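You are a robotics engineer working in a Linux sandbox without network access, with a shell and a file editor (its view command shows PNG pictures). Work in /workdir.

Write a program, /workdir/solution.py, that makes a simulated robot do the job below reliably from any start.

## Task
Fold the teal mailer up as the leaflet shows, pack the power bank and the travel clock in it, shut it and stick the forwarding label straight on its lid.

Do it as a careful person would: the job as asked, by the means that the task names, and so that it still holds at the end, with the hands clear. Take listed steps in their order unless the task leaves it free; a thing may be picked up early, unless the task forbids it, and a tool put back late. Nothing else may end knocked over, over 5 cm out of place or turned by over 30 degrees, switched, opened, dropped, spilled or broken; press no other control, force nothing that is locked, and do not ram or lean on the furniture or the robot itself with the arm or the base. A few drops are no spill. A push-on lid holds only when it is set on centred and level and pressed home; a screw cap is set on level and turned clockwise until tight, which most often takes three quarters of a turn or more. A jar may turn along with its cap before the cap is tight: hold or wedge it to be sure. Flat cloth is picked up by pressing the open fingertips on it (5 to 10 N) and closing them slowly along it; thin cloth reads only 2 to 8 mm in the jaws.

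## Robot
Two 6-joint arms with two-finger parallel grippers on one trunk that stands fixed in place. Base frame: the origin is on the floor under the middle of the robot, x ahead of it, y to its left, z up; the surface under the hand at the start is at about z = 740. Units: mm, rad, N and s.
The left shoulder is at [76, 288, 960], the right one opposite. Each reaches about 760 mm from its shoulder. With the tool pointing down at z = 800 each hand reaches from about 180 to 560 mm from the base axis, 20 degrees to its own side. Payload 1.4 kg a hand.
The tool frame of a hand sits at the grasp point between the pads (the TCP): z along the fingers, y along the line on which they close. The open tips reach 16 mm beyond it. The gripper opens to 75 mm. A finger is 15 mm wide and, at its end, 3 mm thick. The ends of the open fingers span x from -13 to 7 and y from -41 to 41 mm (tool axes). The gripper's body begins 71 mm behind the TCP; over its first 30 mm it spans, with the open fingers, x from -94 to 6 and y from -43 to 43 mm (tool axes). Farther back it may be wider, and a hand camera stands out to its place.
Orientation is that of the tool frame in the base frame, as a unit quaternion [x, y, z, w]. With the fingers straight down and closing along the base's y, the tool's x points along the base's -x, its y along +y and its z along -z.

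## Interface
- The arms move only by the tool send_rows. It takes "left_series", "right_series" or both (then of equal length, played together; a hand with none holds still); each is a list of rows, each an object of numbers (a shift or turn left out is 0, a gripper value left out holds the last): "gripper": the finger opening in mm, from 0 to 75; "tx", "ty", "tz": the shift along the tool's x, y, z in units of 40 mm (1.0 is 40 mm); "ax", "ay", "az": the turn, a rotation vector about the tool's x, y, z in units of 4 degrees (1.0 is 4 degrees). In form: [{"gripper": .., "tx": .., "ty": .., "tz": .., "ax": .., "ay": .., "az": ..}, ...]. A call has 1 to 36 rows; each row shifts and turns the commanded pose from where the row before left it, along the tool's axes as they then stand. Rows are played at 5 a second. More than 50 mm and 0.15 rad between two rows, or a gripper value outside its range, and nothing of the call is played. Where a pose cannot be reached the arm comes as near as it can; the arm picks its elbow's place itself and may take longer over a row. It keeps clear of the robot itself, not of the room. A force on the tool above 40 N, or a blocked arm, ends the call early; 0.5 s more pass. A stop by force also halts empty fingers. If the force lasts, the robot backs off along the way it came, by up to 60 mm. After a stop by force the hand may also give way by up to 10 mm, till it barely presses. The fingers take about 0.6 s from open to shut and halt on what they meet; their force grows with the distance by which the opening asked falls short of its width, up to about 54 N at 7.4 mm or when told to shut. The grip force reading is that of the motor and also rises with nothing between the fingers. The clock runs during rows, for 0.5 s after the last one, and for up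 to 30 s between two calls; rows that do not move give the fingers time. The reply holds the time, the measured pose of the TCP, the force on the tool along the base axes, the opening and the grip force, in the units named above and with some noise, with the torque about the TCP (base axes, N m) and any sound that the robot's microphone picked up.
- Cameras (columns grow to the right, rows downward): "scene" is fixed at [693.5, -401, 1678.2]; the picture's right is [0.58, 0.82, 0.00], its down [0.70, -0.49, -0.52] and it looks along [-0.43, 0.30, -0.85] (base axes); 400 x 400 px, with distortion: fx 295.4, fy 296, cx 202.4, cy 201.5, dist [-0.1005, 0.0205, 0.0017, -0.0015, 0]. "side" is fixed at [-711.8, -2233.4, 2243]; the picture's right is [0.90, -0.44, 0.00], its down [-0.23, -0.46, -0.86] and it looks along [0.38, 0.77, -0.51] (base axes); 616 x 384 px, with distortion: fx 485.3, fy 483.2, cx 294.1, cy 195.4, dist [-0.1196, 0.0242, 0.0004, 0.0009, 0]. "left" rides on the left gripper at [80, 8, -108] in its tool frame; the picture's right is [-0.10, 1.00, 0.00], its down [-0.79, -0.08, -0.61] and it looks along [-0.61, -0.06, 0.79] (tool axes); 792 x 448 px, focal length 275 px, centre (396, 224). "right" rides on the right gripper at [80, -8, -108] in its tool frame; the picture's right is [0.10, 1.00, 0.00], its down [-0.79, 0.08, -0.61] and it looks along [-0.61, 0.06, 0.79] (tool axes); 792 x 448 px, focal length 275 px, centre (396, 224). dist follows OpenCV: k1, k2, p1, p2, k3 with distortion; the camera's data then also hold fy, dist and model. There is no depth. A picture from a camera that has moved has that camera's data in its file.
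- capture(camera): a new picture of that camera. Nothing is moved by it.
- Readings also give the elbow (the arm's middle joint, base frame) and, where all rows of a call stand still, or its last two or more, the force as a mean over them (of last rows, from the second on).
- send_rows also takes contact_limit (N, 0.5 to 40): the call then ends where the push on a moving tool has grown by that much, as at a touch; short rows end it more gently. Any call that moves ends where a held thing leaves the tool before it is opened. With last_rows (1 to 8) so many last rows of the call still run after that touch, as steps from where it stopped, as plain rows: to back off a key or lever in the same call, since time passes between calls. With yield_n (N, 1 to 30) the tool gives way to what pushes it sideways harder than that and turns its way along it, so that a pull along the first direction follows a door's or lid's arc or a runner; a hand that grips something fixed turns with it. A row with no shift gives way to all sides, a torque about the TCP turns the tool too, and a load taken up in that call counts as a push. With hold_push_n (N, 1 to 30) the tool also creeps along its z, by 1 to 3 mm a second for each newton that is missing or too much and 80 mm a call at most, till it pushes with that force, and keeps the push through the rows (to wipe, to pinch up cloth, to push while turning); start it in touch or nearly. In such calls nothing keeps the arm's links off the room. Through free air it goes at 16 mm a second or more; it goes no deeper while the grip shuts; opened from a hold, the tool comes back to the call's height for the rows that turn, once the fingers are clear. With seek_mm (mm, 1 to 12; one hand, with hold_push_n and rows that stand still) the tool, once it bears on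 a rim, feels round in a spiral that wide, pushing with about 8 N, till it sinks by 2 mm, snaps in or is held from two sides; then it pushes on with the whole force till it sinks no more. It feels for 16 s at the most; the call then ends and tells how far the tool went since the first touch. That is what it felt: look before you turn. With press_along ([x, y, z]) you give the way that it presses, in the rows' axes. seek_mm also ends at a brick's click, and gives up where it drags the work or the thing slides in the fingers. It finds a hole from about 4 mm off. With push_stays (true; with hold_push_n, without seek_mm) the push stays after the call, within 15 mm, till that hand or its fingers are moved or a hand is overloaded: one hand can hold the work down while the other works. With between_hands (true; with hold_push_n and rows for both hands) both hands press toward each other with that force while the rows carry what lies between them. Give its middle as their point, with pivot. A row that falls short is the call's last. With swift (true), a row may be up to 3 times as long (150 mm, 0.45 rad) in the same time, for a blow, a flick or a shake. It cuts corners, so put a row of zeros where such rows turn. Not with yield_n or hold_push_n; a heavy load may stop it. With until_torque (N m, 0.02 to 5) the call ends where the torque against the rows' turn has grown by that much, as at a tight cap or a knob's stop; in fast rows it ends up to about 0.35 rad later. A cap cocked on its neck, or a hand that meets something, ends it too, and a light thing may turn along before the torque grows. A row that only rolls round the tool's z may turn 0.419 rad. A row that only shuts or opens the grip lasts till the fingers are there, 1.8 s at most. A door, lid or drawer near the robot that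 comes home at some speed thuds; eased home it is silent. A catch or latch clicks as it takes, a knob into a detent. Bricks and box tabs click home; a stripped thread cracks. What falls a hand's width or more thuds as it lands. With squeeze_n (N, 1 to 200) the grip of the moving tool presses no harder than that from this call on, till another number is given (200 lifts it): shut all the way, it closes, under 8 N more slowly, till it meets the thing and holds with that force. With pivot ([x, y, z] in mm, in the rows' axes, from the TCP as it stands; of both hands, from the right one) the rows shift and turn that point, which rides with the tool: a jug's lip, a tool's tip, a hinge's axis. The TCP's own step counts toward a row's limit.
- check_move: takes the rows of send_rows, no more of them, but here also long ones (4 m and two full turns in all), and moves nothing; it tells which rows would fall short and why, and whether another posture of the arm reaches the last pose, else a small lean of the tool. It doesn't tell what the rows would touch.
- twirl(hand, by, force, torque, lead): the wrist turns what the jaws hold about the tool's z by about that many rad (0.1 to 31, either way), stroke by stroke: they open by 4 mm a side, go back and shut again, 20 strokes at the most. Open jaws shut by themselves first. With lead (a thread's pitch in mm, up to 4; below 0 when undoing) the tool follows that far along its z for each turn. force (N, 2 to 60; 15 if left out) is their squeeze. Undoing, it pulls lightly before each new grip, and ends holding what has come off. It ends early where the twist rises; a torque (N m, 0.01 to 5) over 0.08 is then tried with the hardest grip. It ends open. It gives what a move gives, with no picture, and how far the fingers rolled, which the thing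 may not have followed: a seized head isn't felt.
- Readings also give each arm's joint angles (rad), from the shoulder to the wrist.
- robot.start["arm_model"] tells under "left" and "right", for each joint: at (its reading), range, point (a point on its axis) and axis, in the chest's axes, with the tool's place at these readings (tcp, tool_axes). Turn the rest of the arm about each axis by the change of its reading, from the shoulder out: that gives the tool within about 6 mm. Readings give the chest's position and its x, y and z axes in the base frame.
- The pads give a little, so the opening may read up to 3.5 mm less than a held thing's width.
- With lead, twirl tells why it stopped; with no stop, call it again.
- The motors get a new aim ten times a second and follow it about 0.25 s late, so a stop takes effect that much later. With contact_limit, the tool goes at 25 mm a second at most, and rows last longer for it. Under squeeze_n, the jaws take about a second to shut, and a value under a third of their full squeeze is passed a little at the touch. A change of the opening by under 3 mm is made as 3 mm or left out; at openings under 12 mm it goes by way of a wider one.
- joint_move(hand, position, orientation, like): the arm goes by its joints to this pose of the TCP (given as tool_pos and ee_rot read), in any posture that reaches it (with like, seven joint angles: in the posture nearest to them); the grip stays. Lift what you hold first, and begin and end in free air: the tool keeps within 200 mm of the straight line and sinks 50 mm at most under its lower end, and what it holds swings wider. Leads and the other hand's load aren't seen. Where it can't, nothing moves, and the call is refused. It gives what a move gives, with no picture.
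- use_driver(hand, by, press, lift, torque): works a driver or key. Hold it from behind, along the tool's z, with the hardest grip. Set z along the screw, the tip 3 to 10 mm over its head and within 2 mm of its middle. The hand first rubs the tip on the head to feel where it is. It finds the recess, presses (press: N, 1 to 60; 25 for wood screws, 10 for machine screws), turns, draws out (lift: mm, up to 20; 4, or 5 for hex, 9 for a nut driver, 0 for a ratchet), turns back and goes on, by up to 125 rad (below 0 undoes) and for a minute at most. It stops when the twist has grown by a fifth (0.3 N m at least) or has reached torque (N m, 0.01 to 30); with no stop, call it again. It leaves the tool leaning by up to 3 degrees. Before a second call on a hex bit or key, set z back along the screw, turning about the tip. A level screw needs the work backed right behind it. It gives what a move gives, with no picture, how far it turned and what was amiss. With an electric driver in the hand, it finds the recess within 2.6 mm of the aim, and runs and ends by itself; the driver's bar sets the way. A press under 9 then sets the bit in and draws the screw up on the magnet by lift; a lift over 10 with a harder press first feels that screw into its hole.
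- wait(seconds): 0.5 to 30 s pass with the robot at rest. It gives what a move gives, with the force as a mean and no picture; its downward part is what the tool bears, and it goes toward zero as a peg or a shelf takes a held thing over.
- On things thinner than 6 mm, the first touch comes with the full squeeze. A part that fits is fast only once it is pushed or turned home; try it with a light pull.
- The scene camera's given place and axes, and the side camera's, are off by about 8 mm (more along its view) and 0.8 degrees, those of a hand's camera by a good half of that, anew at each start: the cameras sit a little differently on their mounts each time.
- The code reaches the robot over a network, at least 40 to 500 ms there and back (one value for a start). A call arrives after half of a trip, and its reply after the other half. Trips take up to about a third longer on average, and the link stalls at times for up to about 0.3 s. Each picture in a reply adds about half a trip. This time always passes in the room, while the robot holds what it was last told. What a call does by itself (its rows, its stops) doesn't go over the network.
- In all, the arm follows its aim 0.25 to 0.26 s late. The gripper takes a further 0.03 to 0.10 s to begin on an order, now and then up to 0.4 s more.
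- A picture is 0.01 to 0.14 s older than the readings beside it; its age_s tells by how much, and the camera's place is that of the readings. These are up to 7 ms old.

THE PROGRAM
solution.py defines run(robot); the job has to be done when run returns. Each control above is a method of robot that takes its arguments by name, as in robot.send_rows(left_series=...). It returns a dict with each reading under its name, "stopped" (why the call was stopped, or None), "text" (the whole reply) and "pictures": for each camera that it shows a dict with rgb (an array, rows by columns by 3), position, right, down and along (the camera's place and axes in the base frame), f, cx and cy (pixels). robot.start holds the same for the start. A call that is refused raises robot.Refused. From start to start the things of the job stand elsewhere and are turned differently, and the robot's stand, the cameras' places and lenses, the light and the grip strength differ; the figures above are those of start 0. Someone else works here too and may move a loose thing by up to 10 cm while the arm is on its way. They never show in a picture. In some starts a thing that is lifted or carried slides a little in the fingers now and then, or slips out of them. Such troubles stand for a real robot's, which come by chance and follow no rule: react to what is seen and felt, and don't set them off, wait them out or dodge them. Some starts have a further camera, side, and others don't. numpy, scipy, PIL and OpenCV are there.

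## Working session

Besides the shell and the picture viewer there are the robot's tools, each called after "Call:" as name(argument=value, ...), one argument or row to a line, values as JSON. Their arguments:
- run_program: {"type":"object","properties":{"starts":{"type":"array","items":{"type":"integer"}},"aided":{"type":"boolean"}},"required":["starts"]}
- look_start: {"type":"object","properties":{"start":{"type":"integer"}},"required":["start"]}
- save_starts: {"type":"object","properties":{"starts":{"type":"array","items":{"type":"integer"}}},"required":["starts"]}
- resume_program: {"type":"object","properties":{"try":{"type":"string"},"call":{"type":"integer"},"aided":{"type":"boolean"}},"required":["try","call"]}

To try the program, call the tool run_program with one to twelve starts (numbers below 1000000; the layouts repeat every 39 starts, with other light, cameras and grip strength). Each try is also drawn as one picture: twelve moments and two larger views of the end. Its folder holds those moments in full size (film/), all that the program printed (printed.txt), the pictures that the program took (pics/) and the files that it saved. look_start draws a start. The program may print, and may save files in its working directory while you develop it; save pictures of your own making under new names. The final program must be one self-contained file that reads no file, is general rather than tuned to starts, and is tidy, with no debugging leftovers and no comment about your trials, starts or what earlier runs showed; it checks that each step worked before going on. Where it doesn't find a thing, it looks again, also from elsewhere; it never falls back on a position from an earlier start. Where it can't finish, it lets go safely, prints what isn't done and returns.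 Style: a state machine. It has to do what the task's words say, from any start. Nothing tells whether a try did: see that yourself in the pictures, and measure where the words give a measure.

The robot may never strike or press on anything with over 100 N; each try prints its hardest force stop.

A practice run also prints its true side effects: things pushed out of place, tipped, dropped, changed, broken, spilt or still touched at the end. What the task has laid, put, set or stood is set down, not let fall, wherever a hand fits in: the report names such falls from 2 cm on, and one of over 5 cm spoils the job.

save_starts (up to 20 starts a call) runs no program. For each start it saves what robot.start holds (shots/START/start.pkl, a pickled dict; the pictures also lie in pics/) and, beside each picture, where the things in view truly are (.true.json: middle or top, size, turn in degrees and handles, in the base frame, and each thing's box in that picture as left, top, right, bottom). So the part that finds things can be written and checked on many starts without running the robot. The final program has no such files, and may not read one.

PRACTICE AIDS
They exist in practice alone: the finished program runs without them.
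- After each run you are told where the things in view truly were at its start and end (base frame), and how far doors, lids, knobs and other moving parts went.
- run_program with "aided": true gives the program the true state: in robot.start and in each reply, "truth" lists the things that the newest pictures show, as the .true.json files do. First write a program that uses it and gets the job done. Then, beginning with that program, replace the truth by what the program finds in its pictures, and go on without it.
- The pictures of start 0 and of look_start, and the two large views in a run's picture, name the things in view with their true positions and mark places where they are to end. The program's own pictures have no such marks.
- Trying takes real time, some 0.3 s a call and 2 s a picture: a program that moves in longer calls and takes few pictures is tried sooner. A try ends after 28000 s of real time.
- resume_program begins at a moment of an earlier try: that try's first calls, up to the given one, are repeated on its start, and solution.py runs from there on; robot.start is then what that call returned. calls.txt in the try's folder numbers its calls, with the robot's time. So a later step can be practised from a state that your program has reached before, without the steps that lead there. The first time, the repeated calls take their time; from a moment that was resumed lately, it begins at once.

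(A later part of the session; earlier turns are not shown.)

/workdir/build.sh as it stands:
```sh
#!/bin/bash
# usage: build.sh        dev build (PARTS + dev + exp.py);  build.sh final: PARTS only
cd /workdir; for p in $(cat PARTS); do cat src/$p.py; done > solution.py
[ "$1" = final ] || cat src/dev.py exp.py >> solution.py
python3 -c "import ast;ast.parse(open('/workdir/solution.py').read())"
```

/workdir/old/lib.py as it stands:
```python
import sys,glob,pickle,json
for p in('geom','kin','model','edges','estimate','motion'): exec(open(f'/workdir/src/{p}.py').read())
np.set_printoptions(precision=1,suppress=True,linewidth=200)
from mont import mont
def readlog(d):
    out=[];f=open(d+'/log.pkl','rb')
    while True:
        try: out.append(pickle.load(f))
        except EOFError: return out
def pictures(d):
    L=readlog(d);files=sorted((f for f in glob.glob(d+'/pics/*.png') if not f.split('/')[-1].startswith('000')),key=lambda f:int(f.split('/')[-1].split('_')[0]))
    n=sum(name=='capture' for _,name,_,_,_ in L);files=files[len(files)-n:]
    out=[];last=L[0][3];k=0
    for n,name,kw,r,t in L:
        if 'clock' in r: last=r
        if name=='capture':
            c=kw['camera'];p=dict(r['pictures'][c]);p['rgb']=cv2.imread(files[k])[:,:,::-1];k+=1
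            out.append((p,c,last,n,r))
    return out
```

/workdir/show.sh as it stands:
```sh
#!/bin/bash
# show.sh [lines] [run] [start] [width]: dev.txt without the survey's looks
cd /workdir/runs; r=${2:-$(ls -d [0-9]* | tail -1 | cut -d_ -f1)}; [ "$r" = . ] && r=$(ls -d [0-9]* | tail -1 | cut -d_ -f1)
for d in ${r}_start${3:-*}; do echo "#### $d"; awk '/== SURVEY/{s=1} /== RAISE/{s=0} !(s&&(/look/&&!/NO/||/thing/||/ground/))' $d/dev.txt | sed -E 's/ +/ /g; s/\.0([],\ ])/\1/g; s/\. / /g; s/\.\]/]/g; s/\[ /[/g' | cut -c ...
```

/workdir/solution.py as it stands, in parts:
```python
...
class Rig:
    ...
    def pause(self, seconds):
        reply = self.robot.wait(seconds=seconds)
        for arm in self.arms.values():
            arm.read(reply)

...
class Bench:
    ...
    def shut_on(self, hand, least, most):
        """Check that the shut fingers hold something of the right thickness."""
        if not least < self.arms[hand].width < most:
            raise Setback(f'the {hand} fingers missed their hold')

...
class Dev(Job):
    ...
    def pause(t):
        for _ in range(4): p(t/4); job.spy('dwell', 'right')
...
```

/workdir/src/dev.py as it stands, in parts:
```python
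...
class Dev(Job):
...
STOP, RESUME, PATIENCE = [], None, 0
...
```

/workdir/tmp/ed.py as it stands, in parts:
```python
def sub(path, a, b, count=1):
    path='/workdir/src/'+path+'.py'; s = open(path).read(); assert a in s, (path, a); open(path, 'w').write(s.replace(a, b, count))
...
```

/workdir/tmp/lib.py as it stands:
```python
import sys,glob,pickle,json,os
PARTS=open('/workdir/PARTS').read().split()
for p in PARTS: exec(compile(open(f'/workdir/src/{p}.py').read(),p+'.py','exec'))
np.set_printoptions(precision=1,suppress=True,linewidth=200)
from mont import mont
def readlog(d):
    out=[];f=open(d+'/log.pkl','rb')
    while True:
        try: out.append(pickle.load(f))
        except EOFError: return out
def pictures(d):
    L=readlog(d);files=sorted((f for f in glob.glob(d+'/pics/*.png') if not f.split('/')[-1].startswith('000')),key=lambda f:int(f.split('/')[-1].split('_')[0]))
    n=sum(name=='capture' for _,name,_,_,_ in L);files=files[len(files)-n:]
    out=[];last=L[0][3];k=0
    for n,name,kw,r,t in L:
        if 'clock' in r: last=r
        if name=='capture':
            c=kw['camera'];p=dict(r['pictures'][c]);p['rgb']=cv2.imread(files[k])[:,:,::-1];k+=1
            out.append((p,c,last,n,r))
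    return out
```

```bash
cd /workdir && cat src/dev.py
```

```text
import pickle, time, sys, os, warnings, traceback
np.set_printoptions(precision=1, suppress=True, linewidth=200)
DEV = open('dev.txt', 'w')
G = globals()

class Log:
    def __init__(s, robot, n=0):
        s.robot = robot; s.start = robot.start; s.Refused = robot.Refused; s.n = n; s.truth = {}
        s.f = open('log.pkl', 'wb'); s.dump('start', {}, robot.start)
    def dump(s, name, kw, r):
        r = dict(r); r['pictures'] = {c: {k: v for k, v in p.items() if k != 'rgb'} for c, p in r.get('pictures', {}).items()}
        s.now = {t['name']: t for t in r.get('truth', [])}; s.truth.update(s.now); s.clock = r.get('clock', getattr(s, 'clock', 0))
        pickle.dump((s.n, name, kw, r, time.time()), s.f); s.f.flush()
        for l in r.get('text', '').split('\n'):
            if 'short' in l or 'stopped' in l or 'hear' in l or 'left the' in l: print('   !!', s.n, l[:150], file=DEV, flush=True)
    def __getattr__(s, name):
        def call(**kw):
            s.n += 1
            r = getattr(s.robot, name)(**kw); s.dump(name, kw, r); return r
        return call

SHORT = {'teal mailer ' + k: v for k, v in {'front wall': 'front', 'back wall': 'back', 'lid': 'lid', 'tuck flap': 'tuck', **{f'{a} {b}': c + d for a, d in (('left', 'L'), ('right', 'R')) for b, c in (('front ear', 'front_ear'), ('back ear', 'back_ear'), ('lid wing', 'wing'), ('outer wall', 'outer'), ('wall top', 'top'), ('inner wall', 'inner'))}}.items()}
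def brief(k): return k.replace('ront', '').replace('ack', '').replace('_ear', 'e').replace('uter', '').replace('nner', '').replace('top', 't').replace('ing', '')
def true_angles(log): return {SHORT[n]: t['now'] for n, t in log.now.items() if n in SHORT}
def registry():
    out = {}
    def walk(key, v):
        if isinstance(v, Family): out.setdefault(key, v)
        elif isinstance(v, Fold): walk(key + ('w',), v.works)
        elif isinstance(v, list): [walk(key + (i,), x) for i, x in enumerate(v)]
        elif isinstance(v, dict): [walk(key + (i,), x) for i, x in v.items()]
    for k, v in list(G.items()):
        if k.isupper() and k != 'G': walk((k,), v)
    return out
class Saver(pickle.Pickler):
    def persistent_id(s, o):
        if isinstance(o, Family): return next((('f', k) for k, v in registry().items() if v is o), ('none',))
        if isinstance(o, Log): return ('robot',)
        if isinstance(o, type) and G.get(o.__name__) is o: return ('g', o.__name__)
class Loader(pickle.Unpickler):
    def persistent_load(s, p): return registry()[p[1]] if p[0] == 'f' else G[p[1]] if p[0] == 'g' else s.robot if p[0] == 'robot' else None
def text(st): return st.hand[0] + ' ' + ' '.join(f'{k}={v[0]:.0f}' for k, v in st.values.items()) + f' m={st.margin:.0f}' if st else '-'

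class Dev(Job):
    SPY = False
    def say(s, *a): print(s.rig.robot.n, *a, file=DEV, flush=True)
    def save(s, name=None):
        log = s.rig.robot; d = {k: v for k, v in s.__dict__.items() if k != 'troubles' and not callable(v)}; s.rig.__dict__.pop('play', None)
        Saver(open(f'ck_{name or log.n}.pkl', 'wb')).dump((log.n, log.truth, d))
    @classmethod
    def load(cls, robot, path):
        log = Log(robot); L = Loader(open(path, 'rb')); L.robot = log; log.n, log.truth, d = L.load()
        s = cls.__new__(cls); s.__dict__.update(d); s.__dict__.setdefault('former', {}); s.troubles = Setback, robot.Refused; return s
    def step(s, state):
        s.state = state; s.save(); s.say('==', state.name, f'cpu {time.process_time():.0f} clock {s.rig.robot.clock:.0f}')
        if state.name in STOP or s.visits[State.RECOVER] >= PATIENCE and state is State.RECOVER: return State.DONE
        def wrapped(f):
            def g():
                try: return f()
                except s.troubles as e:
                    s.say('XX', e, ' '.join(f'{x.name}:{x.lineno}' for x in traceback.extract_tb(e.__traceback__)[1:] if x.name not in ('g', 'call'))); s.spy('at trouble', force=True); raise
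            return g
        name = state.name.lower(); setattr(s, name, wrapped(getattr(s, name)))
        try: return Job.step(s, state)
        finally: delattr(s, name)
    def status(s):
        log = s.rig.robot; m = log.now.get('teal mailer'); t = true_angles(log); b = s.belief; out = f'{b.place}'
        if m: out += f" d{np.r_[b.place[:2] - m['centre'][:2], wrap(b.place[2] - m['yaw'])].round()}" + (f" TILT {m['tilt']}" if m['tilt'] > 2 else '')
        for k in BLANK.names:
            done = k[-1] in s.rolled and k[:4] != 'wing' and abs(t.get(k, 90) - 90) < 12 and abs(b.angle(k) - 90) < 12
            if (abs(b.angle(k)) > 5 or abs(t.get(k, 0)) > 5) and not done: out += f' {brief(k)}={b.angle(k):.0f}' + '?' * int(b.doubt(k) > 3) + (f'({t[k]:.0f})' if k in t and abs(t[k] - b.angle(k)) > 3 else '')
        return out
    def spy(s, tag, hand=None, force=False):
        if (s.SPY or force) and 'truth' in s.rig.robot.start:
            log = s.rig.robot; log.capture(camera='scene'); m = log.now.get('teal mailer', {})
            s.say('  spy', tag, *([apply(inverse(s.belief.box()) @ s.arms[hand].tool, TIP_END), 'w', s.arms[hand].width, 'F', s.belief.box()[:3, :3].T @ s.arms[hand].force] if hand else []), m.get('centre'), m.get('yaw'), m.get('tilt'),
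                  ' '.join(f'{brief(k)}={v:.0f}' for k, v in sorted(true_angles(log).items()) if abs(v) > 5.5 and not (k[-1] in s.rolled and k[:4] != 'wing')))
    def learn(s, shots, start=None, reaches=(16, 10, 6)):
        f = s.belief.interpret; keep = []
        s.belief.interpret = lambda *a: keep.append(f(*a)) or keep[0]
        try: ok = Job.learn(s, shots, start, reaches)
        finally: del s.belief.interpret
        a = np.concatenate([e.agreement() for e in keep[0][2]])
        s.say('  look', shots[0].hand[0], len(a), f'{a.mean():.2f}' if len(a) else '', s.status() if ok else 'NO'); return ok
    def choose(s, families, hand):
        st = Job.choose(s, families, hand); s.say(' stroke', text(st)); return st
    def grasp(s, *a):
        st = Job.grasp(s, *a); s.say(' grasp', text(st)); return st
    def take(s, hold):
        if not hold.same(s.hold): s.say(' take', text(hold))
        Job.take(s, hold)
    def carry(s, place, *a):
        b = s.belief.place; Job.carry(s, place, *a); s.say(' carry', b, place, s.belief.place)
    def drag(s, place):
        s.say(' drag', s.belief.place, place); Job.drag(s, place)
    def leg(s, stroke, name, *a, **k):
        Job.leg(s, stroke, name, *a, **k)
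        if name not in ('near', 'leave'): s.spy(name, stroke.hand)
    def press(s, stroke, name, **k):
        Job.press(s, stroke, name, **k); s.spy(name, stroke.hand)
    def watch(s, hand):
        play = s.rig.play
        def spied(*a, **k):
            r = play(*a, **k); s.spy(str(k), hand); return r
        s.rig.play = spied
    def follow(s, stroke, name, *a, **k):
        o = Job.follow(s, stroke, name, *a, **k); s.spy(f'{name} o{s.belief.box()[:3, :3].T @ o}', stroke.hand); return o
    def spot(s, thing, shots):
        ok = Job.spot(s, thing, shots); T = s.rig.robot.truth.get(thing.name)
        if len(shots) == 1: s.say('  spot', thing.name, *([thing.pose[:2, 3], round(heading(thing.pose[:3, 0]))] if ok else ['NO']), *([T['centre'], T['yaw']] if T else []))
        return ok
    def inside(s, item, shot):
        ok = Job.inside(s, item, shot); s.say('  inside', item.name, len(s.packed.get(item.name, [])), s.packed[item.name].mean(0) if ok else ''); return ok
    def label_error(s):
        e = Job.label_error(s); log = s.rig.robot; l, m = log.now.get('forwarding label'), log.truth.get('teal mailer')
        s.say('  label', apply(inverse(e), LABEL_PLACE), round(-heading(e[:3, 0]), 1), *([apply(inverse(frame(rot_z(m['yaw']), m['centre'])), l['centre']), l['yaw'] - m['yaw']] if l else [])); return e
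    def chart(s, shots):
        Job.chart(s, shots); T = s.rig.robot.truth
        for t in s.items + [s.label]: s.say('  thing', t.name, *([] if t.pose is None else [t.pose[:2, 3], round(heading(t.pose[:3, 0]))]), *([T[t.name]['centre'], T[t.name]['yaw']] if t.name in T else []))
        s.say('  ground', np.polyval(s.planner.ground.near, [-400, 400]), np.polyval(s.planner.ground.right, [400, 650]))

STOP, RESUME, PATIENCE = [], None, 0
def print(*a, file=None, **k):
    if file: __import__('builtins').print(*a, file=file, **k)
def trial(job): job.run()
def run(robot):
    try:
        job = Dev.load(robot, RESUME) if RESUME else Dev(Log(robot))
        trial(job); job.say('end', f'cpu {time.process_time():.0f} clock {job.rig.robot.clock:.0f}')
    except Exception: print(''.join(l for l in traceback.format_exc().splitlines(True) if not l.strip().startswith(('~', '^')))[-1200:], file=DEV, flush=True)
```

```bash
cd /workdir && cat src/plan.py
```

```text
# ---------------------------------------------------------------- choosing strokes, places and routes

class Leg:
    """Part of a stroke: tool poses in the box frame, with the opening, push and mailer's shape at each.

    The mailer may be raised off the table for it, and the hand may be alone, the other having let go.
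    """

    def __init__(self, poses, opening, shape, point=TIP_END, touches=(), press=0.0, way=-UP):
        self.poses, self.point = poses, np.reshape(point, (-1, 3))[0]
        count = poses.shape[:-2]
        self.openings, self.shape = np.broadcast_to(opening, count), shape
        self.touches = np.isin(BLANK.names, touches)
        self.forces = np.broadcast_to(press, count)[..., None] * way
        self.raised, self.alone = 0.0, False


class Family:
    """A kind of stroke: a function that gives its cost and named legs, and the values to try for its arguments."""

    def __init__(self, build, **values):
        self.build, self.names = build, list(values)
        self.rows = np.array(list(itertools.product(*values.values())), float)

    def outline(self, shape):
        """The cost of each member, and the first and last poses of its legs."""
        cost, legs = self.build(shape, **{name: self.rows[:, [i]] for i, name in enumerate(self.names)})
        poses = [np.broadcast_to(leg.poses[..., [0, -1], :, :], (len(self.rows), 2, 4, 4)) for leg in legs.values()]
        return np.broadcast_to(cost, (len(self.rows), 1))[:, 0], np.concatenate(poses, 1)


class Stroke:
    """One member of a family, for one hand."""

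    def __init__(self, family, row, hand, shape):
        self.family, self.row, self.hand = family, row, hand
        self.values = dict(zip(family.names, family.rows[row, :, None]))
        self.margin, self.balls = 0.0, None
        self.reshape(shape)

    def reshape(self, shape):
        cost, self.legs = self.family.build(shape, **self.values)
        self.cost = float(np.sum(cost))

    def shift(self, motion):
        for leg in self.legs.values():
            leg.poses = motion @ leg.poses

    def kept(self, *names):
        """Some of its values, for a stroke that goes on with the same grip."""
        return {name: self.values[name] for name in names}

    def same(self, other):
        return other is not None and (self.family, self.row, self.hand) == (other.family, other.row, other.hand)

    @property
    def shapes(self):
        return np.concatenate([np.broadcast_to(leg.shape, (len(leg.poses), BLANK.count)) for leg in self.legs.values()])

    @property
    def shared(self):
        """The poses at which the other hand is still there."""
        return np.concatenate([[not leg.alone] * len(leg.poses) for leg in self.legs.values()])

    def gap_to(self, balls):
        return min(map(np.min, map(Bulk.between, balls, self.balls[:, self.shared])))

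    @property
    def score(self):
        return min(self.margin, Planner.AMPLE) - self.cost


def rim_at(places, shapes):
    """Points along the mailer's edges in all of some shapes, for each of some places."""
    rim = apply(BLANK.frames(shapes)[..., BLANK.owner[::4], :, :], BLANK.edge[::4]).reshape(-1, 3)
    boxes = box_at(places)
    return rim @ np.swapaxes(boxes[..., :3, :3], -1, -2) + boxes[..., None, :3, 3]


def thread(ends, nodes, gaps, length, berth):
    """Corners of the shortest way between two ends, by way of some nodes, that keeps a berth where the ends allow."""
    end_gaps = gaps(ends)

    def clear(points):
        allowed = np.min([gap + 0.2 * length(points, end) for gap, end in zip(end_gaps, ends)], 0)
        return gaps(points) > np.minimum(berth, allowed) - 3
    if clear(np.linspace(*ends, int(length(*ends) / 14) + 3)).all():
        return ends
    nodes = np.r_[ends, nodes[clear(nodes)]]
    costs, checked = length(nodes[:, None], nodes) + 40, set()
    for _ in range(400):
        before = csgraph.dijkstra(csr_matrix(costs), indices=1, return_predecessors=True)[1]
        if before[0] < 0:
            break
        way = [0]
        while way[-1] != 1:
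            way.append(before[way[-1]])
        for a, b in zip(way, way[1:]):
            if (a, b) not in checked and not clear(np.linspace(nodes[a], nodes[b], int(costs[a, b] / 14))).all():
                costs[a, b] = costs[b, a] = 0
                break
            checked.add((a, b))
        else:
            return nodes[way]
    return None


class Planner:
    """Knows what is in the way, and finds strokes, places and routes that keep clear of it."""
    AMPLE, BERTH, APART = 14.0, 28.0, 14.0
    SHIFTS = np.array(list(itertools.product(range(-90, 61, 30), range(-175, 141, 35), range(-36, 37, 12))), float)

    def __init__(self, arms, belief):
        self.arms, self.belief = arms, belief
        self.blocks, self.ignored, self.ground = {}, set(), None
        self.random = np.random.default_rng(0)

    @contextmanager
    def ignoring(self, names):
        before, self.ignored = self.ignored, self.ignored | set(names)
        try:
            yield
        finally:
            self.ignored = before

    def thing_gaps(self, points):
        gaps = self.ground.gaps(points) if self.ground else np.full(points.shape[:-1], np.inf)
        return np.min([gaps] + [block.gaps(points) for name, block in self.blocks.items() if name not in self.ignored], 0)

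    def free_gaps(self, balls, panels):
        """The least gap from an arm's balls to the table, the mailer and other things."""
        gaps = np.min([balls[..., 2] - TABLE_Z, BLANK.gaps(panels, balls).min(-2), self.thing_gaps(balls)], 0)
        return (gaps - Bulk.RADII).min(-1)

    def work_gaps(self, balls, card=np.inf):
        """Like free gaps, ball by ball, for a hand at work: the fingers' places are known best and need least room."""
        near = np.minimum(card, self.thing_gaps(balls) - Bulk.RADII)
        return np.minimum((near + 2) * Bulk.CARE, balls[..., 2] - TABLE_Z - Bulk.RADII + Bulk.AT_WORK)

    @staticmethod
    def body_gap(commanded):
        """The room left before the robot would refuse a command as too near its own stand."""
        return (STAND.gaps(commanded) - Bulk.RADII)[..., :Bulk.LOWER].min(-1) - 12

    def clearance(self, places, shapes):
        """The room that the mailer has at each of some places, in any of some shapes."""
        points = rim_at(places, shapes)
        gaps = np.minimum(self.thing_gaps(points), np.maximum(points[..., 0] - 110, 0) + STAND.gaps(points) / 4)
        return np.minimum(gaps.min(-1), self.ground.support(places) - 45)

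    def rate(self, stroke, box):
        """The least room that a stroke has, to things (mm) or to the joints' limits (degrees)."""
        arm, margins, swept = self.arms[stroke.hand], [], []
        for leg in stroke.legs.values():
            base, forces = frame(None, leg.raised * UP) @ box, rotate(box[:3, :3], leg.forces)
            q, spare = arm.model.solve(base @ leg.poses, exact=False)
            urged = q + arm.model.strain(q, forces, leg.point)
            balls, commanded = (Bulk.centres(links, leg.openings) for links in (arm.model.links(q), arm.chain.forward(urged)))
            card = BLANK.gaps(base @ BLANK.frames(leg.shape), balls) - Bulk.RADII
            card[:, leg.touches, :Bulk.FINGERS] = np.inf
            margins += [spare.min(), arm.model.spare(urged).min() + 4, self.work_gaps(balls, card.min(1)).min(),
                        self.body_gap(commanded).min(), 50 - np.degrees(np.abs(np.diff(q, axis=0)).max(initial=0)),
                        self.ground.support(balls[forces[:, 2] < -6, :Bulk.FINGERS:Bulk.FINGERS // 2]).min(initial=99)]
            swept.append([balls, commanded])
        stroke.margin, stroke.balls = min(margins), np.concatenate(swept, 1)
        return stroke

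    def strokes(self, families, box, shape, hands=HANDS, count=1, limit=80):
        """The best strokes of some families, the best first."""
        promising = []
        for family in families:
            cost, poses = family.outline(shape)
            for hand in hands:
                spare = self.arms[hand].model.solve(box @ poses, exact=False)[1].min(1)
                bound = np.minimum(spare, self.AMPLE) - cost
                promising += [(bound[row], family, row, hand) for row in np.flatnonzero(spare > 0)]
        promising.sort(key=lambda entry: -entry[0])
        found = []
        for bound, family, row, hand in promising[:limit]:
            if len(found) >= count and found[count - 1].score >= bound:
                break
            stroke = self.rate(Stroke(family, row, hand, shape), box)
            if stroke.margin > 0:
                found = sorted(found + [stroke], key=lambda s: -s.score)
        return found[:count]

    def best(self, families, hand):
        """The best stroke for a hand, where the mailer and the other hand are now."""
        found = self.strokes(families, self.belief.box(), self.belief.shape, [hand], count=24)
        for stroke in found:
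            stroke.margin = min(stroke.margin, stroke.gap_to(self.arms[OTHER[hand]].balls) - self.APART / 2)
        return max((stroke for stroke in found if stroke.margin > 0), key=lambda stroke: stroke.score, default=None)

    def pair(self, works, holds, box, shape, hand, kept=None):
        """The best stroke for a hand, with a hold for the other if any are named. Gives score, margin, stroke and hold."""
        best = -np.inf, 0, None, None
        workers = self.strokes(works, box, shape, [hand], count=6 if holds else 1)
        if not workers or not holds:
            return (workers[0].score, workers[0].margin, workers[0], None) if workers else best
        panels = box @ BLANK.frames(workers[0].shapes[workers[0].shared])
        for hold in self.strokes(holds, box, shape, [OTHER[hand]], count=30):
            pressed = hold.balls[:, -1]
            card = (BLANK.gaps(panels, pressed[0]) - Bulk.RADII + 2) * Bulk.CARE
            card[:, hold.legs['press'].touches, :Bulk.FINGERS] = np.inf
            for work in workers:
                margin = min(work.margin, hold.margin, card.min(), self.AMPLE)
                cost = work.cost + hold.cost - 3 * hold.same(kept)
                if margin > 0 and margin - cost > best[0]:
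                    margin = min(margin, work.gap_to(pressed) - self.APART)
                    if margin > 0 and margin - cost > best[0]:
                        best = margin - cost, margin, work, hold
        return best

    def station(self, fold, kept=None):
        """A place for the mailer, at or near one of a fold's stations, with a stroke and a hold for it."""
        here, shape, options = self.belief.place, self.belief.shape, []
        for hand, *nominal in fold.stations:
            shifts = np.r_[[[*(here[:2] - nominal[:2]), wrap(here[2] - nominal[2])]], self.SHIFTS]
            costs = np.linalg.norm(shifts / (30, 40, 10), axis=1) + (abs(shifts[0, 2]) / 60 + 1.5) * (np.arange(len(shifts)) > 0)
            roomy = self.clearance(nominal + shifts, shape) > 12
            options += [(cost, hand, place) for cost, place in zip(costs[roomy], (nominal + shifts)[roomy]) if cost < 8]
        best, tried = (-np.inf, 0), 0
        for cost, hand, place in sorted(options, key=lambda option: option[0])[:150]:
            score, margin, work, hold = self.pair(fold.works, fold.holds, box_at(place), shape, hand, kept)
            if work and score - cost > best[0] and self.clearance(place, work.shapes) > 8:
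                best = score - cost, margin, place, work, hold
            tried += best[1] > 0
            if best[1] >= fold.ample - 0.5 * tried and tried > 0:
                break
        if not tried:
            raise Setback('there is no place with room for the next fold')
        return best[2:]

    def passage(self, goal):
        """Places by way of which the mailer can slide to a goal."""
        start, shape = self.belief.place, self.belief.shape
        short = wrap(goal[2] - start[2])

        def length(a, b):
            return np.linalg.norm((a - b) * (1, 1, 3.5), axis=-1)
        for twist in (short, short - 360 * np.sign(short)):
            ends = np.array([start, (*goal[:2], start[2] + twist)])
            nodes = self.random.uniform((320, -170, ends[:, 2].min() - 10), (490, 170, ends[:, 2].max() + 10), (250, 3))
            corners = thread(ends, nodes, lambda places: self.clearance(places, shape), length, 15)
            if corners is not None:
                return np.concatenate([np.linspace(a, b, int(length(a, b) / 20) + 2)[1:] for a, b in zip(corners, corners[1:])])
        raise Setback('the mailer has no free way')

    def reach(self, hold, places):
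        """Along how many of some places a hold can take the mailer, with what margin, and the arm's balls on the way."""
        model, leg = self.arms[hold.hand].model, hold.legs['press']
        q, spare = model.solve(box_at(places) @ leg.poses[-1], exact=False)
        balls = Bulk.centres(model.links(q), leg.openings[-1])
        margins = np.min([spare, self.work_gaps(balls).min(-1), self.body_gap(balls)], 0)
        count = np.argmax(np.r_[margins < 2, True])
        return count, margins[:count].min(initial=min(hold.margin, self.AMPLE)), balls

    def handle(self, families, places, wanted):
        """The hold that takes the mailer farthest along some places, and how many of them; wanted ones come first."""
        best = -np.inf, None, 0
        for hold in self.strokes(families, self.belief.box(), self.belief.shape, count=60, limit=200):
            count, margin, _ = self.reach(hold, places)
            if count >= min(3, len(places)):
                score = 2 * count + 30 * (count == len(places)) + margin - hold.cost + 12 * sum(map(hold.same, wanted))
                best = max(best, (score, hold, count), key=lambda entry: entry[0])
        if best[1] is None:
            raise Setback('no hand can shift the mailer')
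        return best[1:]

    def draggers(self, families, places, most=95.0):
        """Two fingertip holds, well apart, that take the flat mailer farthest along some places, and how many of them."""
        box, options = self.belief.box(), {hand: [] for hand in HANDS}
        for family, hand in itertools.product(families, HANDS):
            for hold in self.strokes([family], box, self.belief.shape, [hand], count=4, limit=8):
                leg = hold.legs['press']
                track = apply(np.r_[[box], box_at(places)], apply(leg.poses[-1], leg.point))
                way = np.cumsum(np.linalg.norm(np.diff(track, axis=0), axis=1))
                count, margin, balls = self.reach(hold, places[(way < most) & (self.ground.support(track[1:]) > 15)])
                options[hand].append((count, margin - hold.cost, track[0], balls, hold))
        pairs = [(3 * min(a[0], b[0]) + min(a[1], b[1]) + 0.1 * min(np.linalg.norm(a[2] - b[2]), 260), a, b)
                 for a, b in itertools.product(*options.values()) if min(a[0], b[0]) and np.linalg.norm(a[2] - b[2]) > 170]
        for _, a, b in sorted(pairs, key=lambda pair: -pair[0])[:150]:
            count = min(a[0], b[0])
            if a[4].gap_to(b[4].balls[:, -1]) > 30 and min(Bulk.between(a[3][i], b[3][i]).min() for i in (count // 2, count - 1)) > 30:
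                return (a[4], b[4]), count
        raise Setback('the hands cannot drag the mailer')

    def route(self, hand, goal, opening, load=None):
        """Joint angles by way of which the hand gets to a frame, clear of everything; load is points of what it holds."""
        arm, others = self.arms[hand], self.arms[OTHER[hand]].balls
        panels = self.belief.box() @ BLANK.frames(self.belief.shape)

        def gaps(q):
            links = arm.model.links(q)
            balls, commanded = Bulk.centres(links, opening), Bulk.centres(arm.chain.forward(q), opening)
            arms = np.minimum(Bulk.between(balls, others[0]), Bulk.between(commanded, others[1])).min(-1)
            least = [self.free_gaps(balls, panels), arms, self.body_gap(commanded) + 12]
            if load is not None:
                points = apply(links[0][:, None], load)
                least += [BLANK.gaps(panels, points).min((1, 2)), self.thing_gaps(points).min(1), points[..., 2].min(1) - TABLE_Z]
            return np.min(least, 0)

        def length(a, b):
            return np.linalg.norm((a - b) * (400, 400, 330, 230, 180, 110), axis=-1)
        ends = np.array([arm.q, arm.joint_path(goal)])
        backed = [frame(None, up * UP) @ T @ frame(None, -back * UP) for T in (arm.tool, goal)
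                  for back, up in ((40, 0), (90, 0), (0, 40), (0, 90), (60, 60), (30, 150))]
        backed, spare = arm.model.solve(np.array(backed), exact=False)
        for spread in (1, 1.6):
            about = ends[0] + self.random.uniform(-0.2, 1.2, (90, 1)) * (ends[1] - ends[0])
            about += spread * self.random.normal((0, -0.25, 0, -0.1, 0, 0), (0.3, 0.3, 0.25, 0.4, 0.3, 0.4), (90, 6))
            nodes = np.r_[backed[spare > 0], np.clip(about, *(arm.chain.limits + (0.15, -0.15)).T)]
            corners = thread(ends, nodes, gaps, length, self.BERTH / spread)
            if corners is not None:
                return self.paced(corners, length)
        raise Setback(f'the {hand} hand has no free way')

    @staticmethod
    def paced(corners, length):
        """Rows along straight lines of joint angles, slow at the corners."""
        rows = []
        for a, b in zip(corners, corners[1:]):
            t = np.linspace(0, 1, int(length(a, b) / 32) + 3)[1:, None]
            rows.append(a + (b - a) * (t - 0.7 * np.sin(2 * np.pi * t) / (2 * np.pi)))
        return np.concatenate(rows)

    def views(self, hand, target, steepness=(30, 85), distance=(160, 290), count=24):
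        """Some tool frames from which a hand's camera has a target in its clear half, each with its planned shot."""
        arm, other, draw = self.arms[hand], self.arms[OTHER[hand]].balls[0], self.random.uniform
        ahead = rotate(rot_z(draw(0, 360, 700)) @ rot_y(draw(*steepness, 700)), X)
        axes = pointing(ahead, self.random.normal(size=(700, 3))) @ rot_x(draw(-24, -8, 700)) @ rot_y(draw(-25, 25, 700))
        tools = frame(axes, target - draw(*distance, (700, 1)) * ahead) @ inverse(arm.model.mount)
        q, spare = arm.model.solve(tools, exact=False)
        tools, q = tools[spare > 8][:5 * count], q[spare > 8][:5 * count]
        balls = Bulk.centres(arm.model.links(q), WIDE)
        gaps = [self.free_gaps(balls, self.belief.box() @ BLANK.frames(self.belief.shape)),
                Bulk.between(balls, other).min(-1) - 15, self.body_gap(balls)]
        return [(tools[i], Shot(arm, q[i], [balls[i], other])) for i in np.flatnonzero(np.min(gaps, 0) > 25)[:count]]
```

```bash
cd /workdir && cat > exp.py <<'E'
STOP=['PACK']; Dev.SPY=True; PATIENCE=0
RESUME='/workdir/runs/104_start6/ck_223.pkl'
E
./build.sh
```

```text
(no output)
```

Call:
resume_program(
  try="104_start6",
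  call=223,
  aided=true,
)

```text
start 6: the program ran to its end; ended at 837 s after 223 calls; force stops 0; side effects: parcel front is still touched; parcel right side is still touched; parcel right inner is still touched; picture: runs/105_start6/film.png
truly, at the start (base frame, mm): teal mailer middle [368.0, -40.0, 741.0], turned -69.0 degrees; power bank middle [574.0, -422.0, 748.0], turned 136.0 degrees; teal mailer inside top [372.0, -38.0, 743.0], turned -69.0 degrees; travel clock middle [410.0, -395.0, 749.0], turned -167.0 degrees; forwarding label middle [415.0, 307.0, 815.0], turned -52.0 degrees; teal mailer left front ear middle [248.0, 31.0, 741.0], turned to -0.0 degrees (shut 90.0, open 0.0); teal mailer left outer wall middle [325.0, 72.0, 741.0], turned to -0.0 degrees (shut 90.0, open 0.0); teal mailer left wall top middle [312.0, 105.0, 741.0], turned to -0.0 degrees (shut 90.0, open 0.0); teal mailer left inner wall middle [300.0, 137.0, 741.0], turned to 0.0 degrees (shut 90.0, open 0.0); teal mailer front wall middle [287.0, -71.0, 741.0], turned to 0.0 degrees (shut 90.0, open 0.0); teal mailer left back ear middle [409.0, 94.0, 741.0], turned to 0.0 degrees (shut 90.0, open 0.0); teal mailer back wall middle [451.0, -8.0, 741.0], turned to -0.0 degrees (shut 90.0, open 0.0); teal mailer left lid wing middle [495.0, 117.0, 741.0], turned to 0.0 degrees (shut 90.0, open 0.0); teal mailer right front ear middle [328.0, -174.0, 741.0], turned to -0.0 degrees (shut 90.0, open 0.0); teal mailer right outer wall middle [412.0, -151.0, 741.0], turned to -0.0 degrees (shut 90.0, open 0.0); teal mailer lid middle [531.0, 24.0, 741.0], turned to 0.0 degrees (shut 90.0, open 0.0)
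truly, at the end (base frame, mm): teal mailer middle [432.0, 28.0, 741.0], turned -101.0 degrees; power bank middle [574.0, -422.0, 748.0], turned 136.0 degrees; teal mailer inside top [436.0, 27.0, 743.0], turned -101.0 degrees; travel clock middle [410.0, -395.0, 749.0], turned -167.0 degrees; forwarding label middle [415.0, 307.0, 815.0], turned -52.0 degrees; teal mailer right front ear middle [385.0, -50.0, 772.0], turned to 90.0 degrees (shut 90.0, open 0.0); teal mailer right inner wall middle [418.0, -46.0, 776.0], turned to 91.3 degrees (shut 90.0, open 0.0); teal mailer right outer wall middle [416.0, -59.0, 773.0], turned to 90.4 degrees (shut 90.0, open 0.0); teal mailer right wall top middle [416.0, -55.0, 805.0], turned to 77.0 degrees (shut 90.0, open 0.0); teal mailer front wall middle [376.0, 38.0, 773.0], turned to 89.1 degrees (shut 90.0, open 0.0); teal mailer right back ear middle [448.0, -62.0, 772.0], turned to 90.0 degrees (shut 90.0, open 0.0); teal mailer left front ear middle [416.0, 117.0, 772.0], turned to 89.5 degrees (shut 90.0, open 0.0); teal mailer left inner wall middle [447.0, 108.0, 775.0], turned to 97.9 degrees (shut 90.0, open 0.0); teal mailer left wall top middle [447.0, 112.0, 805.0], turned to 81.4 degrees (shut 90.0, open 0.0); teal mailer left outer wall middle [448.0, 115.0, 773.0], turned to 89.6 degrees (shut 90.0, open 0.0); teal mailer left back ear middle [479.0, 106.0, 772.0], turned to 89.5 degrees (shut 90.0, open 0.0)
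truly, parts that move: teal mailer left front ear turns from 90 (shut) to 0 (open) degrees: -0 at the start, -13.6 to 170.2 on the way, 89.5 at the end; teal mailer left outer wall turns from 90 (shut) to 0 (open) degrees: -0 at the start, -0.3 to 90.4 on the way, 89.6 at the end; teal mailer left wall top turns from 90 (shut) to 0 (open) degrees: -0 at the start, -0 to 98.7 on the way, 81.4 at the end; teal mailer left inner wall turns from 90 (shut) to 0 (open) degrees: 0 at the start, -0.2 to 105.5 on the way, 97.9 at the end; teal mailer front wall turns from 90 (shut) to 0 (open) degrees: 0 at the start, 0 to 90.7 on the way, 89.1 at the end; teal mailer left back ear turns from 90 (shut) to 0 (open) degrees: 0 at the start, -26.1 to 156.6 on the way, 89.5 at the end; teal mailer back wall turns from 90 (shut) to 0 (open) degrees: -0 at the start, -3.1 to 147.1 on the way, 88.1 at the end; teal mailer left lid wing turns from 90 (shut) to 0 (open) degrees: 0 at the start, 0 to 10.3 on the way, 1.4 at the end
```

```bash
cd /workdir && ./show.sh 400 . '*' 170 | grep -v -E "spy (press|in|back) " | tail -75
```

```text
#### 105_start6
223 == FOLD_EARS cpu 1 clock 433
225 look l 193 0.93 [435.6 13.7 -120.1] d[-12 -6 -0] f=85 b=87 feR=-17 feL=-14
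225 take l side=-1 lean=30 along=-40 m=18
228 look l 260 0.90 [437.2 15.1 -120 ] d[-11 -5 -0] f=85 b=87 feR=-17 feL=-15 beL=-14
238 stroke r up=-1 along=-90 lean=45 twist=180 first=-5 last=15 m=14
240 look r 313 0.85 [437.2 18.2 -120.5] d[-12 -2 -0] f=89 b=85 feR=-16 feL=-15 beL=-12
246 spy over [70.4 -18.3 32.2] w 0 F [4.7 -0.9 1.3] [449, 20, 742] -120 0 b=86 f=89 feL=-13 feR=118
251 spy over o[-1.6 8 1.5] [48.1 -36.6 30.6] w 0 F [4.7 -1.9 2.2] [449, 20, 742] -120 0 b=86 f=89 feL=-13 feR=159
255 look r 273 0.94 [439.8 20.2 -119.9] d[-9 0 0] f=88 b=86 feR=88? feL=-15? beL=-12?
255 == FOLD_EARS cpu 5 clock 485
257 look r 314 0.90 [439.2 20.3 -120.1] d[-10 0 -0] f=89 b=85 feR=88 feL=-15? beL=-10
258 stroke r up=1 along=82 lean=35 twist=150 first=-20 last=30 m=4
260 look r 380 0.91 [438.8 18.6 -119.9] d[-10 -1 0] f=92(89) b=87 feR=88 feL=-15? beL=-11
264 spy over [64.6 21.6 25.7] w 0 F [4.6 -1.7 2.7] [449, 20, 741] -120 0 b=79 beR=123 f=89 feL=-13 feR=86
269 spy over o[-3.5 -4.4 2.5] [47.1 40 25.3] w 0 F [4.5 -3 2.1] [449, 20, 741] -120 0 b=74 beR=153 f=89 feL=-13 feR=86
273 look r 325 0.85 [438.2 16.7 -120 ] d[-11 -3 -0] f=89 b=75 feR=90(86) beR=88?(82) feL=-15? beL=-11?
273 == FOLD_EARS cpu 11 clock 519
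275 look r 226 0.85 [438.1 18.6 -119.8] d[-11 -1 0] f=89 b=74 feR=89(86) beR=88?(82) feL=-15? beL=-11?
277 look r 280 0.87 [436.3 18.8 -119.7] d[-13 -1 0] f=90 b=73 feR=91(86) beR=82 feL=-15? beL=-10
282 look l 181 0.94 [437.6 14.6 -119.5] d[-11 -5 0] f=86 b=75 feR=91(86) beR=81 feL=-13 beL=-12
282 take r side=1 lean=42 along=40 m=16
285 look r 343 0.83 [437.9 18.3 -120 ] d[-11 -2 0] f=86 b=74 feR=89 beR=83 feL=-13 beL=-13
295 carry [437.6 14.6 -119.5] [420 -20 -74] [421.1 -20.3 -73.7]
296 stroke l up=1 along=90 lean=45 twist=210 first=-5 last=30 m=14
298 look l 206 0.96 [418.2 -21.2 -73.4] d[-12 -1 -0] f=89 b=75 feR=89(86) beR=83 feL=-13 beL=-13
304 spy over [-69.6 -18.4 33.4] w 0 F [-2.5 -3.6 1.2] [431, -20, 742] -73 0 b=76 beL=-12 beR=81 f=89 feL=120 feR=86
311 spy over o[2 6.7 1.9] [-46.6 -38.5 31.3] w 0 F [-4.1 -1.4 2.3] [430, -20, 742] -73 0 b=76 beL=-12 beR=81 f=89 feL=170 feR=86
315 look l 305 0.83 [419.2 -20.4 -73.1] d[-11 -0 -0] f=91 b=77 feR=88 beR=85(81) feL=93 beL=-12
315 == FOLD_EARS cpu 17 clock 594
315 take r side=1 lean=30 along=40 m=34
321 look r 283 0.86 [419.5 -19.6 -73.6] d[-10 0 -1] f=87 b=77 feR=88 beR=83 feL=93 beL=-11
330 carry [419.2 -20.4 -73.1] [420 -20 -46] [419.7 -20.5 -45.7]
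331 stroke l up=-1 along=-82 lean=45 twist=240 first=-5 last=30 m=4
333 look l 387 0.75 [418.9 -21.9 -45.6] d[-12 -1 -1] f=90 b=77 feR=88 beR=83 feL=94? beL=-12
339 spy over [-68.3 25.7 28.9] w 0 F [-5.5 0.6 2.9] [431, -26, 741] -46 0 b=78 beL=116 beR=81 f=89 feL=92 feR=86
344 spy over o[7.5 -2.4 7 ] [-48.1 45 25.1] w 0 F [-1.2 -2.4 -2.1] [431, -26, 741] -46 0 b=69 beL=157 beR=81 f=89 feL=92 feR=86
348 look l 330 0.86 [419.1 -24.8 -46.3] d[-12 1 -0] f=92 b=70 feR=86 beR=84 feL=95?(92) beL=88?(83)
348 == FOLD_EARS cpu 38 clock 665
350 look l 262 0.91 [419.9 -26.4 -46.3] d[-11 -0 -0] f=91 b=69 feR=83 beR=80 feL=95 beL=84
350 == ROLL_SIDES cpu 39 clock 672
355 carry [419.9 -26.4 -46.3] [420 -55 -78] [421.6 -55.6 -78.1]
356 stroke l side=1 lean=20 along=15 m=6
356 stroke l lean=50 slope=65 twist=210 m=16
358 look l 238 0.82 [426.6 -53.5 -77.7] d[-8 -0 -1] f=89 b=72 feR=84? beR=80 feL=92 beL=84
364 spy push [-106.9 38.6 119 ] w 0 F [-1.9 7.3 -1.4] [434, -53, 743] -77 2 b=92 beL=83 beR=81 f=91 feL=92 feR=86 wL=10
366 look l 441 0.72 [425.2 -54.4 -77.6] d[-10 -1 -1] f=89 b=80(88) feR=86 beR=80 feL=92 beL=83
368 look l 365 0.94 [423.8 -55.6 -77.4] d[-11 -3 -0] f=93(89) b=88 feR=86 beR=80 feL=92 beL=83
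376 spy up [-85.2 -12.7 85.3] w 49.9 F [-4.8 -1.2 2.6] [438, -55, 741] -77 0 b=84 beL=90 beR=81 f=88 feL=92 feR=86 iL=13 oL=90 tL=23
382 spy over o[-9.8 6.5 2.3] [-70.7 -11.9 42.9] w 44.3 F [3.8 0.9 1.7] [438, -55, 741] -77 0 b=85 beL=94 beR=81 f=89 feL=92 feR=86 iL=30 oL=88 tL=87
384 spy down [-68.2 -13.5 31.1] w 39.4 F [-4.4 -1 3.1] [438, -55, 741] -77 0 b=86 beL=90 beR=81 f=89 feL=92 feR=86 iL=35 oL=90 tL=98
386 spy down [-70.3 -14.9 22.5] w 32.2 F [-3.6 -1.5 2.2] [438, -55, 741] -77 0 b=86 beL=90 beR=81 f=89 feL=92 feR=86 iL=51 oL=90 tL=99
388 spy down [-74.1 -15.3 18.9] w 27.9 F [3.8 1.5 0.6] [438, -55, 741] -77 0 b=86 beL=90 beR=81 f=89 feL=91 feR=86 iL=60 oL=90 tL=99
390 spy shut [-76.3 -14.8 19.4] w 21.6 F [2.4 -1.1 1.6] [438, -55, 741] -78 0 b=86 beL=89 beR=81 f=89 feL=90 feR=86 iL=74 oL=89 tL=90
 !! 394 heard: click, click
399 look l 224 0.87 [427 -57.6 -78 ] d[-12 -3 -0] f=90 b=88 feR=86? beR=80
399 == ROLL_SIDES cpu 47 clock 760
404 carry [427 -57.6 -78 ] [420 20 -102] [420.8 18.6 -101.8]
404 take l side=-1 lean=42 along=-22 m=20
410 look l 233 0.74 [421.1 20.9 -101.1] d[-12 -5 -0] f=89 b=88 feR=87 beR=80
418 stroke r side=-1 lean=20 along=-15 m=10
420 look r 335 0.89 [422.9 26 -101.2] d[-11 -0 -0] f=89 b=88 feR=87? beR=82
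428 spy up [84.5 -12.8 87.2] w 49.8 F [4 -1.7 2.9] [432, 28, 742] -101 0 beR=90 f=89 feR=90 iR=13 oR=90 tR=25
436 spy over o[-3 6.4 4.7] [73.9 -11.2 44.3] w 43.9 F [2.7 -4.3 5.3] [432, 28, 741] -101 0 beR=89 f=89 feR=89 iR=34 oR=85 tR=85
438 spy down [70.2 -13.6 31.3] w 38 F [4.5 -1.6 4 ] [432, 28, 741] -101 0 b=88 beR=90 f=89 feR=90 iR=36 oR=90 tR=99
440 spy down [71.2 -13.8 24.8] w 34.7 F [4.1 -1.3 2.2] [432, 28, 741] -101 0 b=88 beR=90 f=89 feR=90 iR=47 oR=90 tR=99
442 spy down [76.9 -14.5 20 ] w 27.9 F [-4.1 2 1.2] [432, 28, 741] -101 0 b=88 beR=89 f=89 feR=89 iR=61 oR=89 tR=98
444 spy shut [78.9 -14.6 19.7] w 21.1 F [-2.4 0.1 5.9] [432, 28, 741] -101 0 beR=90 f=89 feR=90 iR=77 oR=90 tR=88
445 XX the right fingers missed their hold roll_sides:2433 roll:2461 shut_on:2072
446 spy at trouble [432, 28, 741] -101 0 beR=90 f=89 feR=90 iR=91 oR=90 tR=77
446 == RECOVER cpu 52 clock 837
446 end cpu 52 clock 837
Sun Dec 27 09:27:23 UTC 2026
```

```bash
cd /workdir && cat tmp/rd.py | head -20; python3 tmp/rd.py 105_start6 389 395; python3 tmp/rd.py 105_start6 441 446
```

```text
from lib import *
d=glob.glob(f'/workdir/runs/{sys.argv[1]}*')[0]; a,b=map(int,sys.argv[2:4])
for n,name,kw,r,t in readlog(d):
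    if a<=n<=b and name=='send_rows':
        for h in HANDS:
            if h+'_series' in kw:
                rows=kw[h+'_series']; sh=40*np.array([[x['tx'],x['ty'],x['tz']] for x in rows])
                print(n,h[0],len(rows),'sum',sh.sum(0),'pos',np.array(r[h+'_tool_pos']),'F',np.array(r[h+'_contact_force']),'w',r[h+'_grip_width'],{k:v for k,v in kw.items() if 'series' not in k})
389 l 6 sum [-12.6  -2.6  -3.8] pos [397.8   9.2 782.9] F [-0.5 -2.6  1.6] w 21.6 {'squeeze_n': 20}
391 l 6 sum [0. 0. 0.] pos [397.3  14.8 783.8] F [ 2.8 -3.   2.5] w 8.8 {'squeeze_n': 30}
392 l 2 sum [0. 0. 0.] pos [397.8  14.9 783.5] F [ 0.9 -2.3  0.1] w 19.8 {}
393 l 3 sum [ -2.4 -14.2 -25.6] pos [394.3  13.1 794.6] F [ 0.5 -0.1 -3.9] w 19.8 {}
394 l 7 sum [0. 0. 0.] pos [394.   11.9 794.9] F [-0.9  2.   0.6] w 9.0 {'squeeze_n': 7}
395 l 8 sum [40.8 43.  57.2] pos [393.8  13.9 789.8] F [-2.9 -0.1 19.6] w 9.0 {}
441 r 3 sum [ -6.4 -10.4  -2.4] pos [397.7 -40.2 780.5] F [2.8 3.6 1.2] w 27.9 {}
443 r 5 sum [-3.8 -5.1  7.8] pos [398.  -42.5 779.9] F [0.6 2.3 5.9] w 21.1 {'squeeze_n': 20}
445 r 6 sum [0. 0. 0.] pos [397.8 -43.4 779.8] F [-1.3  0.   5.9] w 17.6 {'squeeze_n': 30}
```

```bash
cd /workdir && cat tmp/ed.py && python3 - <<'E'
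import sys; sys.path.insert(0,'tmp')
from ed import *
sub('bench','''        if not least < self.arms[hand].width < most:
            raise''','''        if self.arms[hand].width >= most:
            self.rig.pause(1.5)
        if not least < self.arms[hand].width < most:
            raise''')
E
cat > exp.py <<'E'
STOP=['BEND_TUCK']; Dev.SPY=True; PATIENCE=0
RESUME='/workdir/runs/105_start6/ck_399.pkl'
E
./build.sh; grep -n "def shut_on" -A7 solution.py
```

```text
def sub(path, a, b, count=1):
    path='/workdir/src/'+path+'.py'; s = open(path).read(); assert a in s, (path, a); open(path, 'w').write(s.replace(a, b, count))
def swap(path, start, end, new):
    path='/workdir/src/'+path+'.py'; s = open(path).read(); i=s.index(start); j=s.index(end,i+len(start)) if end else len(s); open(path,'w').write(s[:i]+new+s[j:])
2069:    def shut_on(self, hand, least, most):
2070-        """Check that the shut fingers hold something of the right thickness."""
2071-        if self.arms[hand].width >= most:
2072-            self.rig.pause(1.5)
2073-        if not least < self.arms[hand].width < most:
2074-            raise Setback(f'the {hand} fingers missed their hold')
2075-
2076-    # ---- holding and shifting the mailer
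```

Call:
resume_program(
  try="105_start6",
  call=399,
  aided=true,
)

```text
start 6: the program ran to its end; ended at 971 s after 119 calls; force stops 0; side effects: none; picture: runs/106_start6/film.png
truly, at the start (base frame, mm): teal mailer middle [368.0, -40.0, 741.0], turned -69.0 degrees; power bank middle [574.0, -422.0, 748.0], turned 136.0 degrees; teal mailer inside top [372.0, -38.0, 743.0], turned -69.0 degrees; travel clock middle [410.0, -395.0, 749.0], turned -167.0 degrees; forwarding label middle [415.0, 307.0, 815.0], turned -52.0 degrees; teal mailer left front ear middle [248.0, 31.0, 741.0], turned to -0.0 degrees (shut 90.0, open 0.0); teal mailer left outer wall middle [325.0, 72.0, 741.0], turned to -0.0 degrees (shut 90.0, open 0.0); teal mailer left wall top middle [312.0, 105.0, 741.0], turned to -0.0 degrees (shut 90.0, open 0.0); teal mailer left inner wall middle [300.0, 137.0, 741.0], turned to 0.0 degrees (shut 90.0, open 0.0); teal mailer front wall middle [287.0, -71.0, 741.0], turned to 0.0 degrees (shut 90.0, open 0.0); teal mailer left back ear middle [409.0, 94.0, 741.0], turned to 0.0 degrees (shut 90.0, open 0.0); teal mailer back wall middle [451.0, -8.0, 741.0], turned to -0.0 degrees (shut 90.0, open 0.0); teal mailer left lid wing middle [495.0, 117.0, 741.0], turned to 0.0 degrees (shut 90.0, open 0.0); teal mailer right front ear middle [328.0, -174.0, 741.0], turned to -0.0 degrees (shut 90.0, open 0.0); teal mailer right outer wall middle [412.0, -151.0, 741.0], turned to -0.0 degrees (shut 90.0, open 0.0); teal mailer lid middle [531.0, 24.0, 741.0], turned to 0.0 degrees (shut 90.0, open 0.0)
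truly, at the end (base frame, mm): teal mailer middle [429.0, 21.0, 741.0], turned -91.0 degrees; power bank middle [431.0, 48.0, 751.0], turned 87.0 degrees; teal mailer inside top [433.0, 21.0, 743.0], turned -91.0 degrees; travel clock middle [432.0, -13.0, 752.0], turned -91.0 degrees; forwarding label middle [415.0, 307.0, 815.0], turned -52.0 degrees; teal mailer lid middle [486.0, 20.0, 859.0], turned to 0.5 degrees (shut 90.0, open 0.0); teal mailer right wall top middle [427.0, -64.0, 805.0], turned to 81.0 degrees (shut 90.0, open 0.0); teal mailer right inner wall middle [427.0, -60.0, 775.0], turned to 98.3 degrees (shut 90.0, open 0.0); teal mailer front wall middle [372.0, 22.0, 773.0], turned to 89.5 degrees (shut 90.0, open 0.0); teal mailer right outer wall middle [427.0, -67.0, 773.0], turned to 89.6 degrees (shut 90.0, open 0.0); teal mailer right lid wing middle [484.0, -80.0, 860.0], turned to 0.9 degrees (shut 90.0, open 0.0); teal mailer back wall middle [486.0, 20.0, 773.0], turned to 89.4 degrees (shut 90.0, open 0.0); teal mailer right front ear middle [395.0, -63.0, 772.0], turned to 89.5 degrees (shut 90.0, open 0.0); teal mailer right back ear middle [459.0, -65.0, 772.0], turned to 89.5 degrees (shut 90.0, open 0.0); teal mailer tuck flap middle [487.0, 20.0, 942.0], turned to -0.7 degrees (shut 90.0, open 0.0); teal mailer left wall top middle [431.0, 106.0, 805.0], turned to 81.6 degrees (shut 90.0, open 0.0)
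truly, parts that move: teal mailer left front ear turns from 90 (shut) to 0 (open) degrees: -0 at the start, -13.5 to 170.2 on the way, 89.5 at the end; teal mailer left outer wall turns from 90 (shut) to 0 (open) degrees: -0 at the start, -0 to 90.4 on the way, 89.6 at the end; teal mailer left wall top turns from 90 (shut) to 0 (open) degrees: -0 at the start, -0 to 81.6 on the way, 81.6 at the end; teal mailer left inner wall turns from 90 (shut) to 0 (open) degrees: 0 at the start, -0.2 to 105.5 on the way, 97.7 at the end; teal mailer front wall turns from 90 (shut) to 0 (open) degrees: 0 at the start, 0 to 90.7 on the way, 89.5 at the end; teal mailer left back ear turns from 90 (shut) to 0 (open) degrees: 0 at the start, -16.2 to 156.6 on the way, 89.5 at the end; teal mailer back wall turns from 90 (shut) to 0 (open) degrees: -0 at the start, -0 to 92.4 on the way, 89.4 at the end; teal mailer left lid wing turns from 90 (shut) to 0 (open) degrees: 0 at the start, 0 to 10.3 on the way, 1.3 at the end
```

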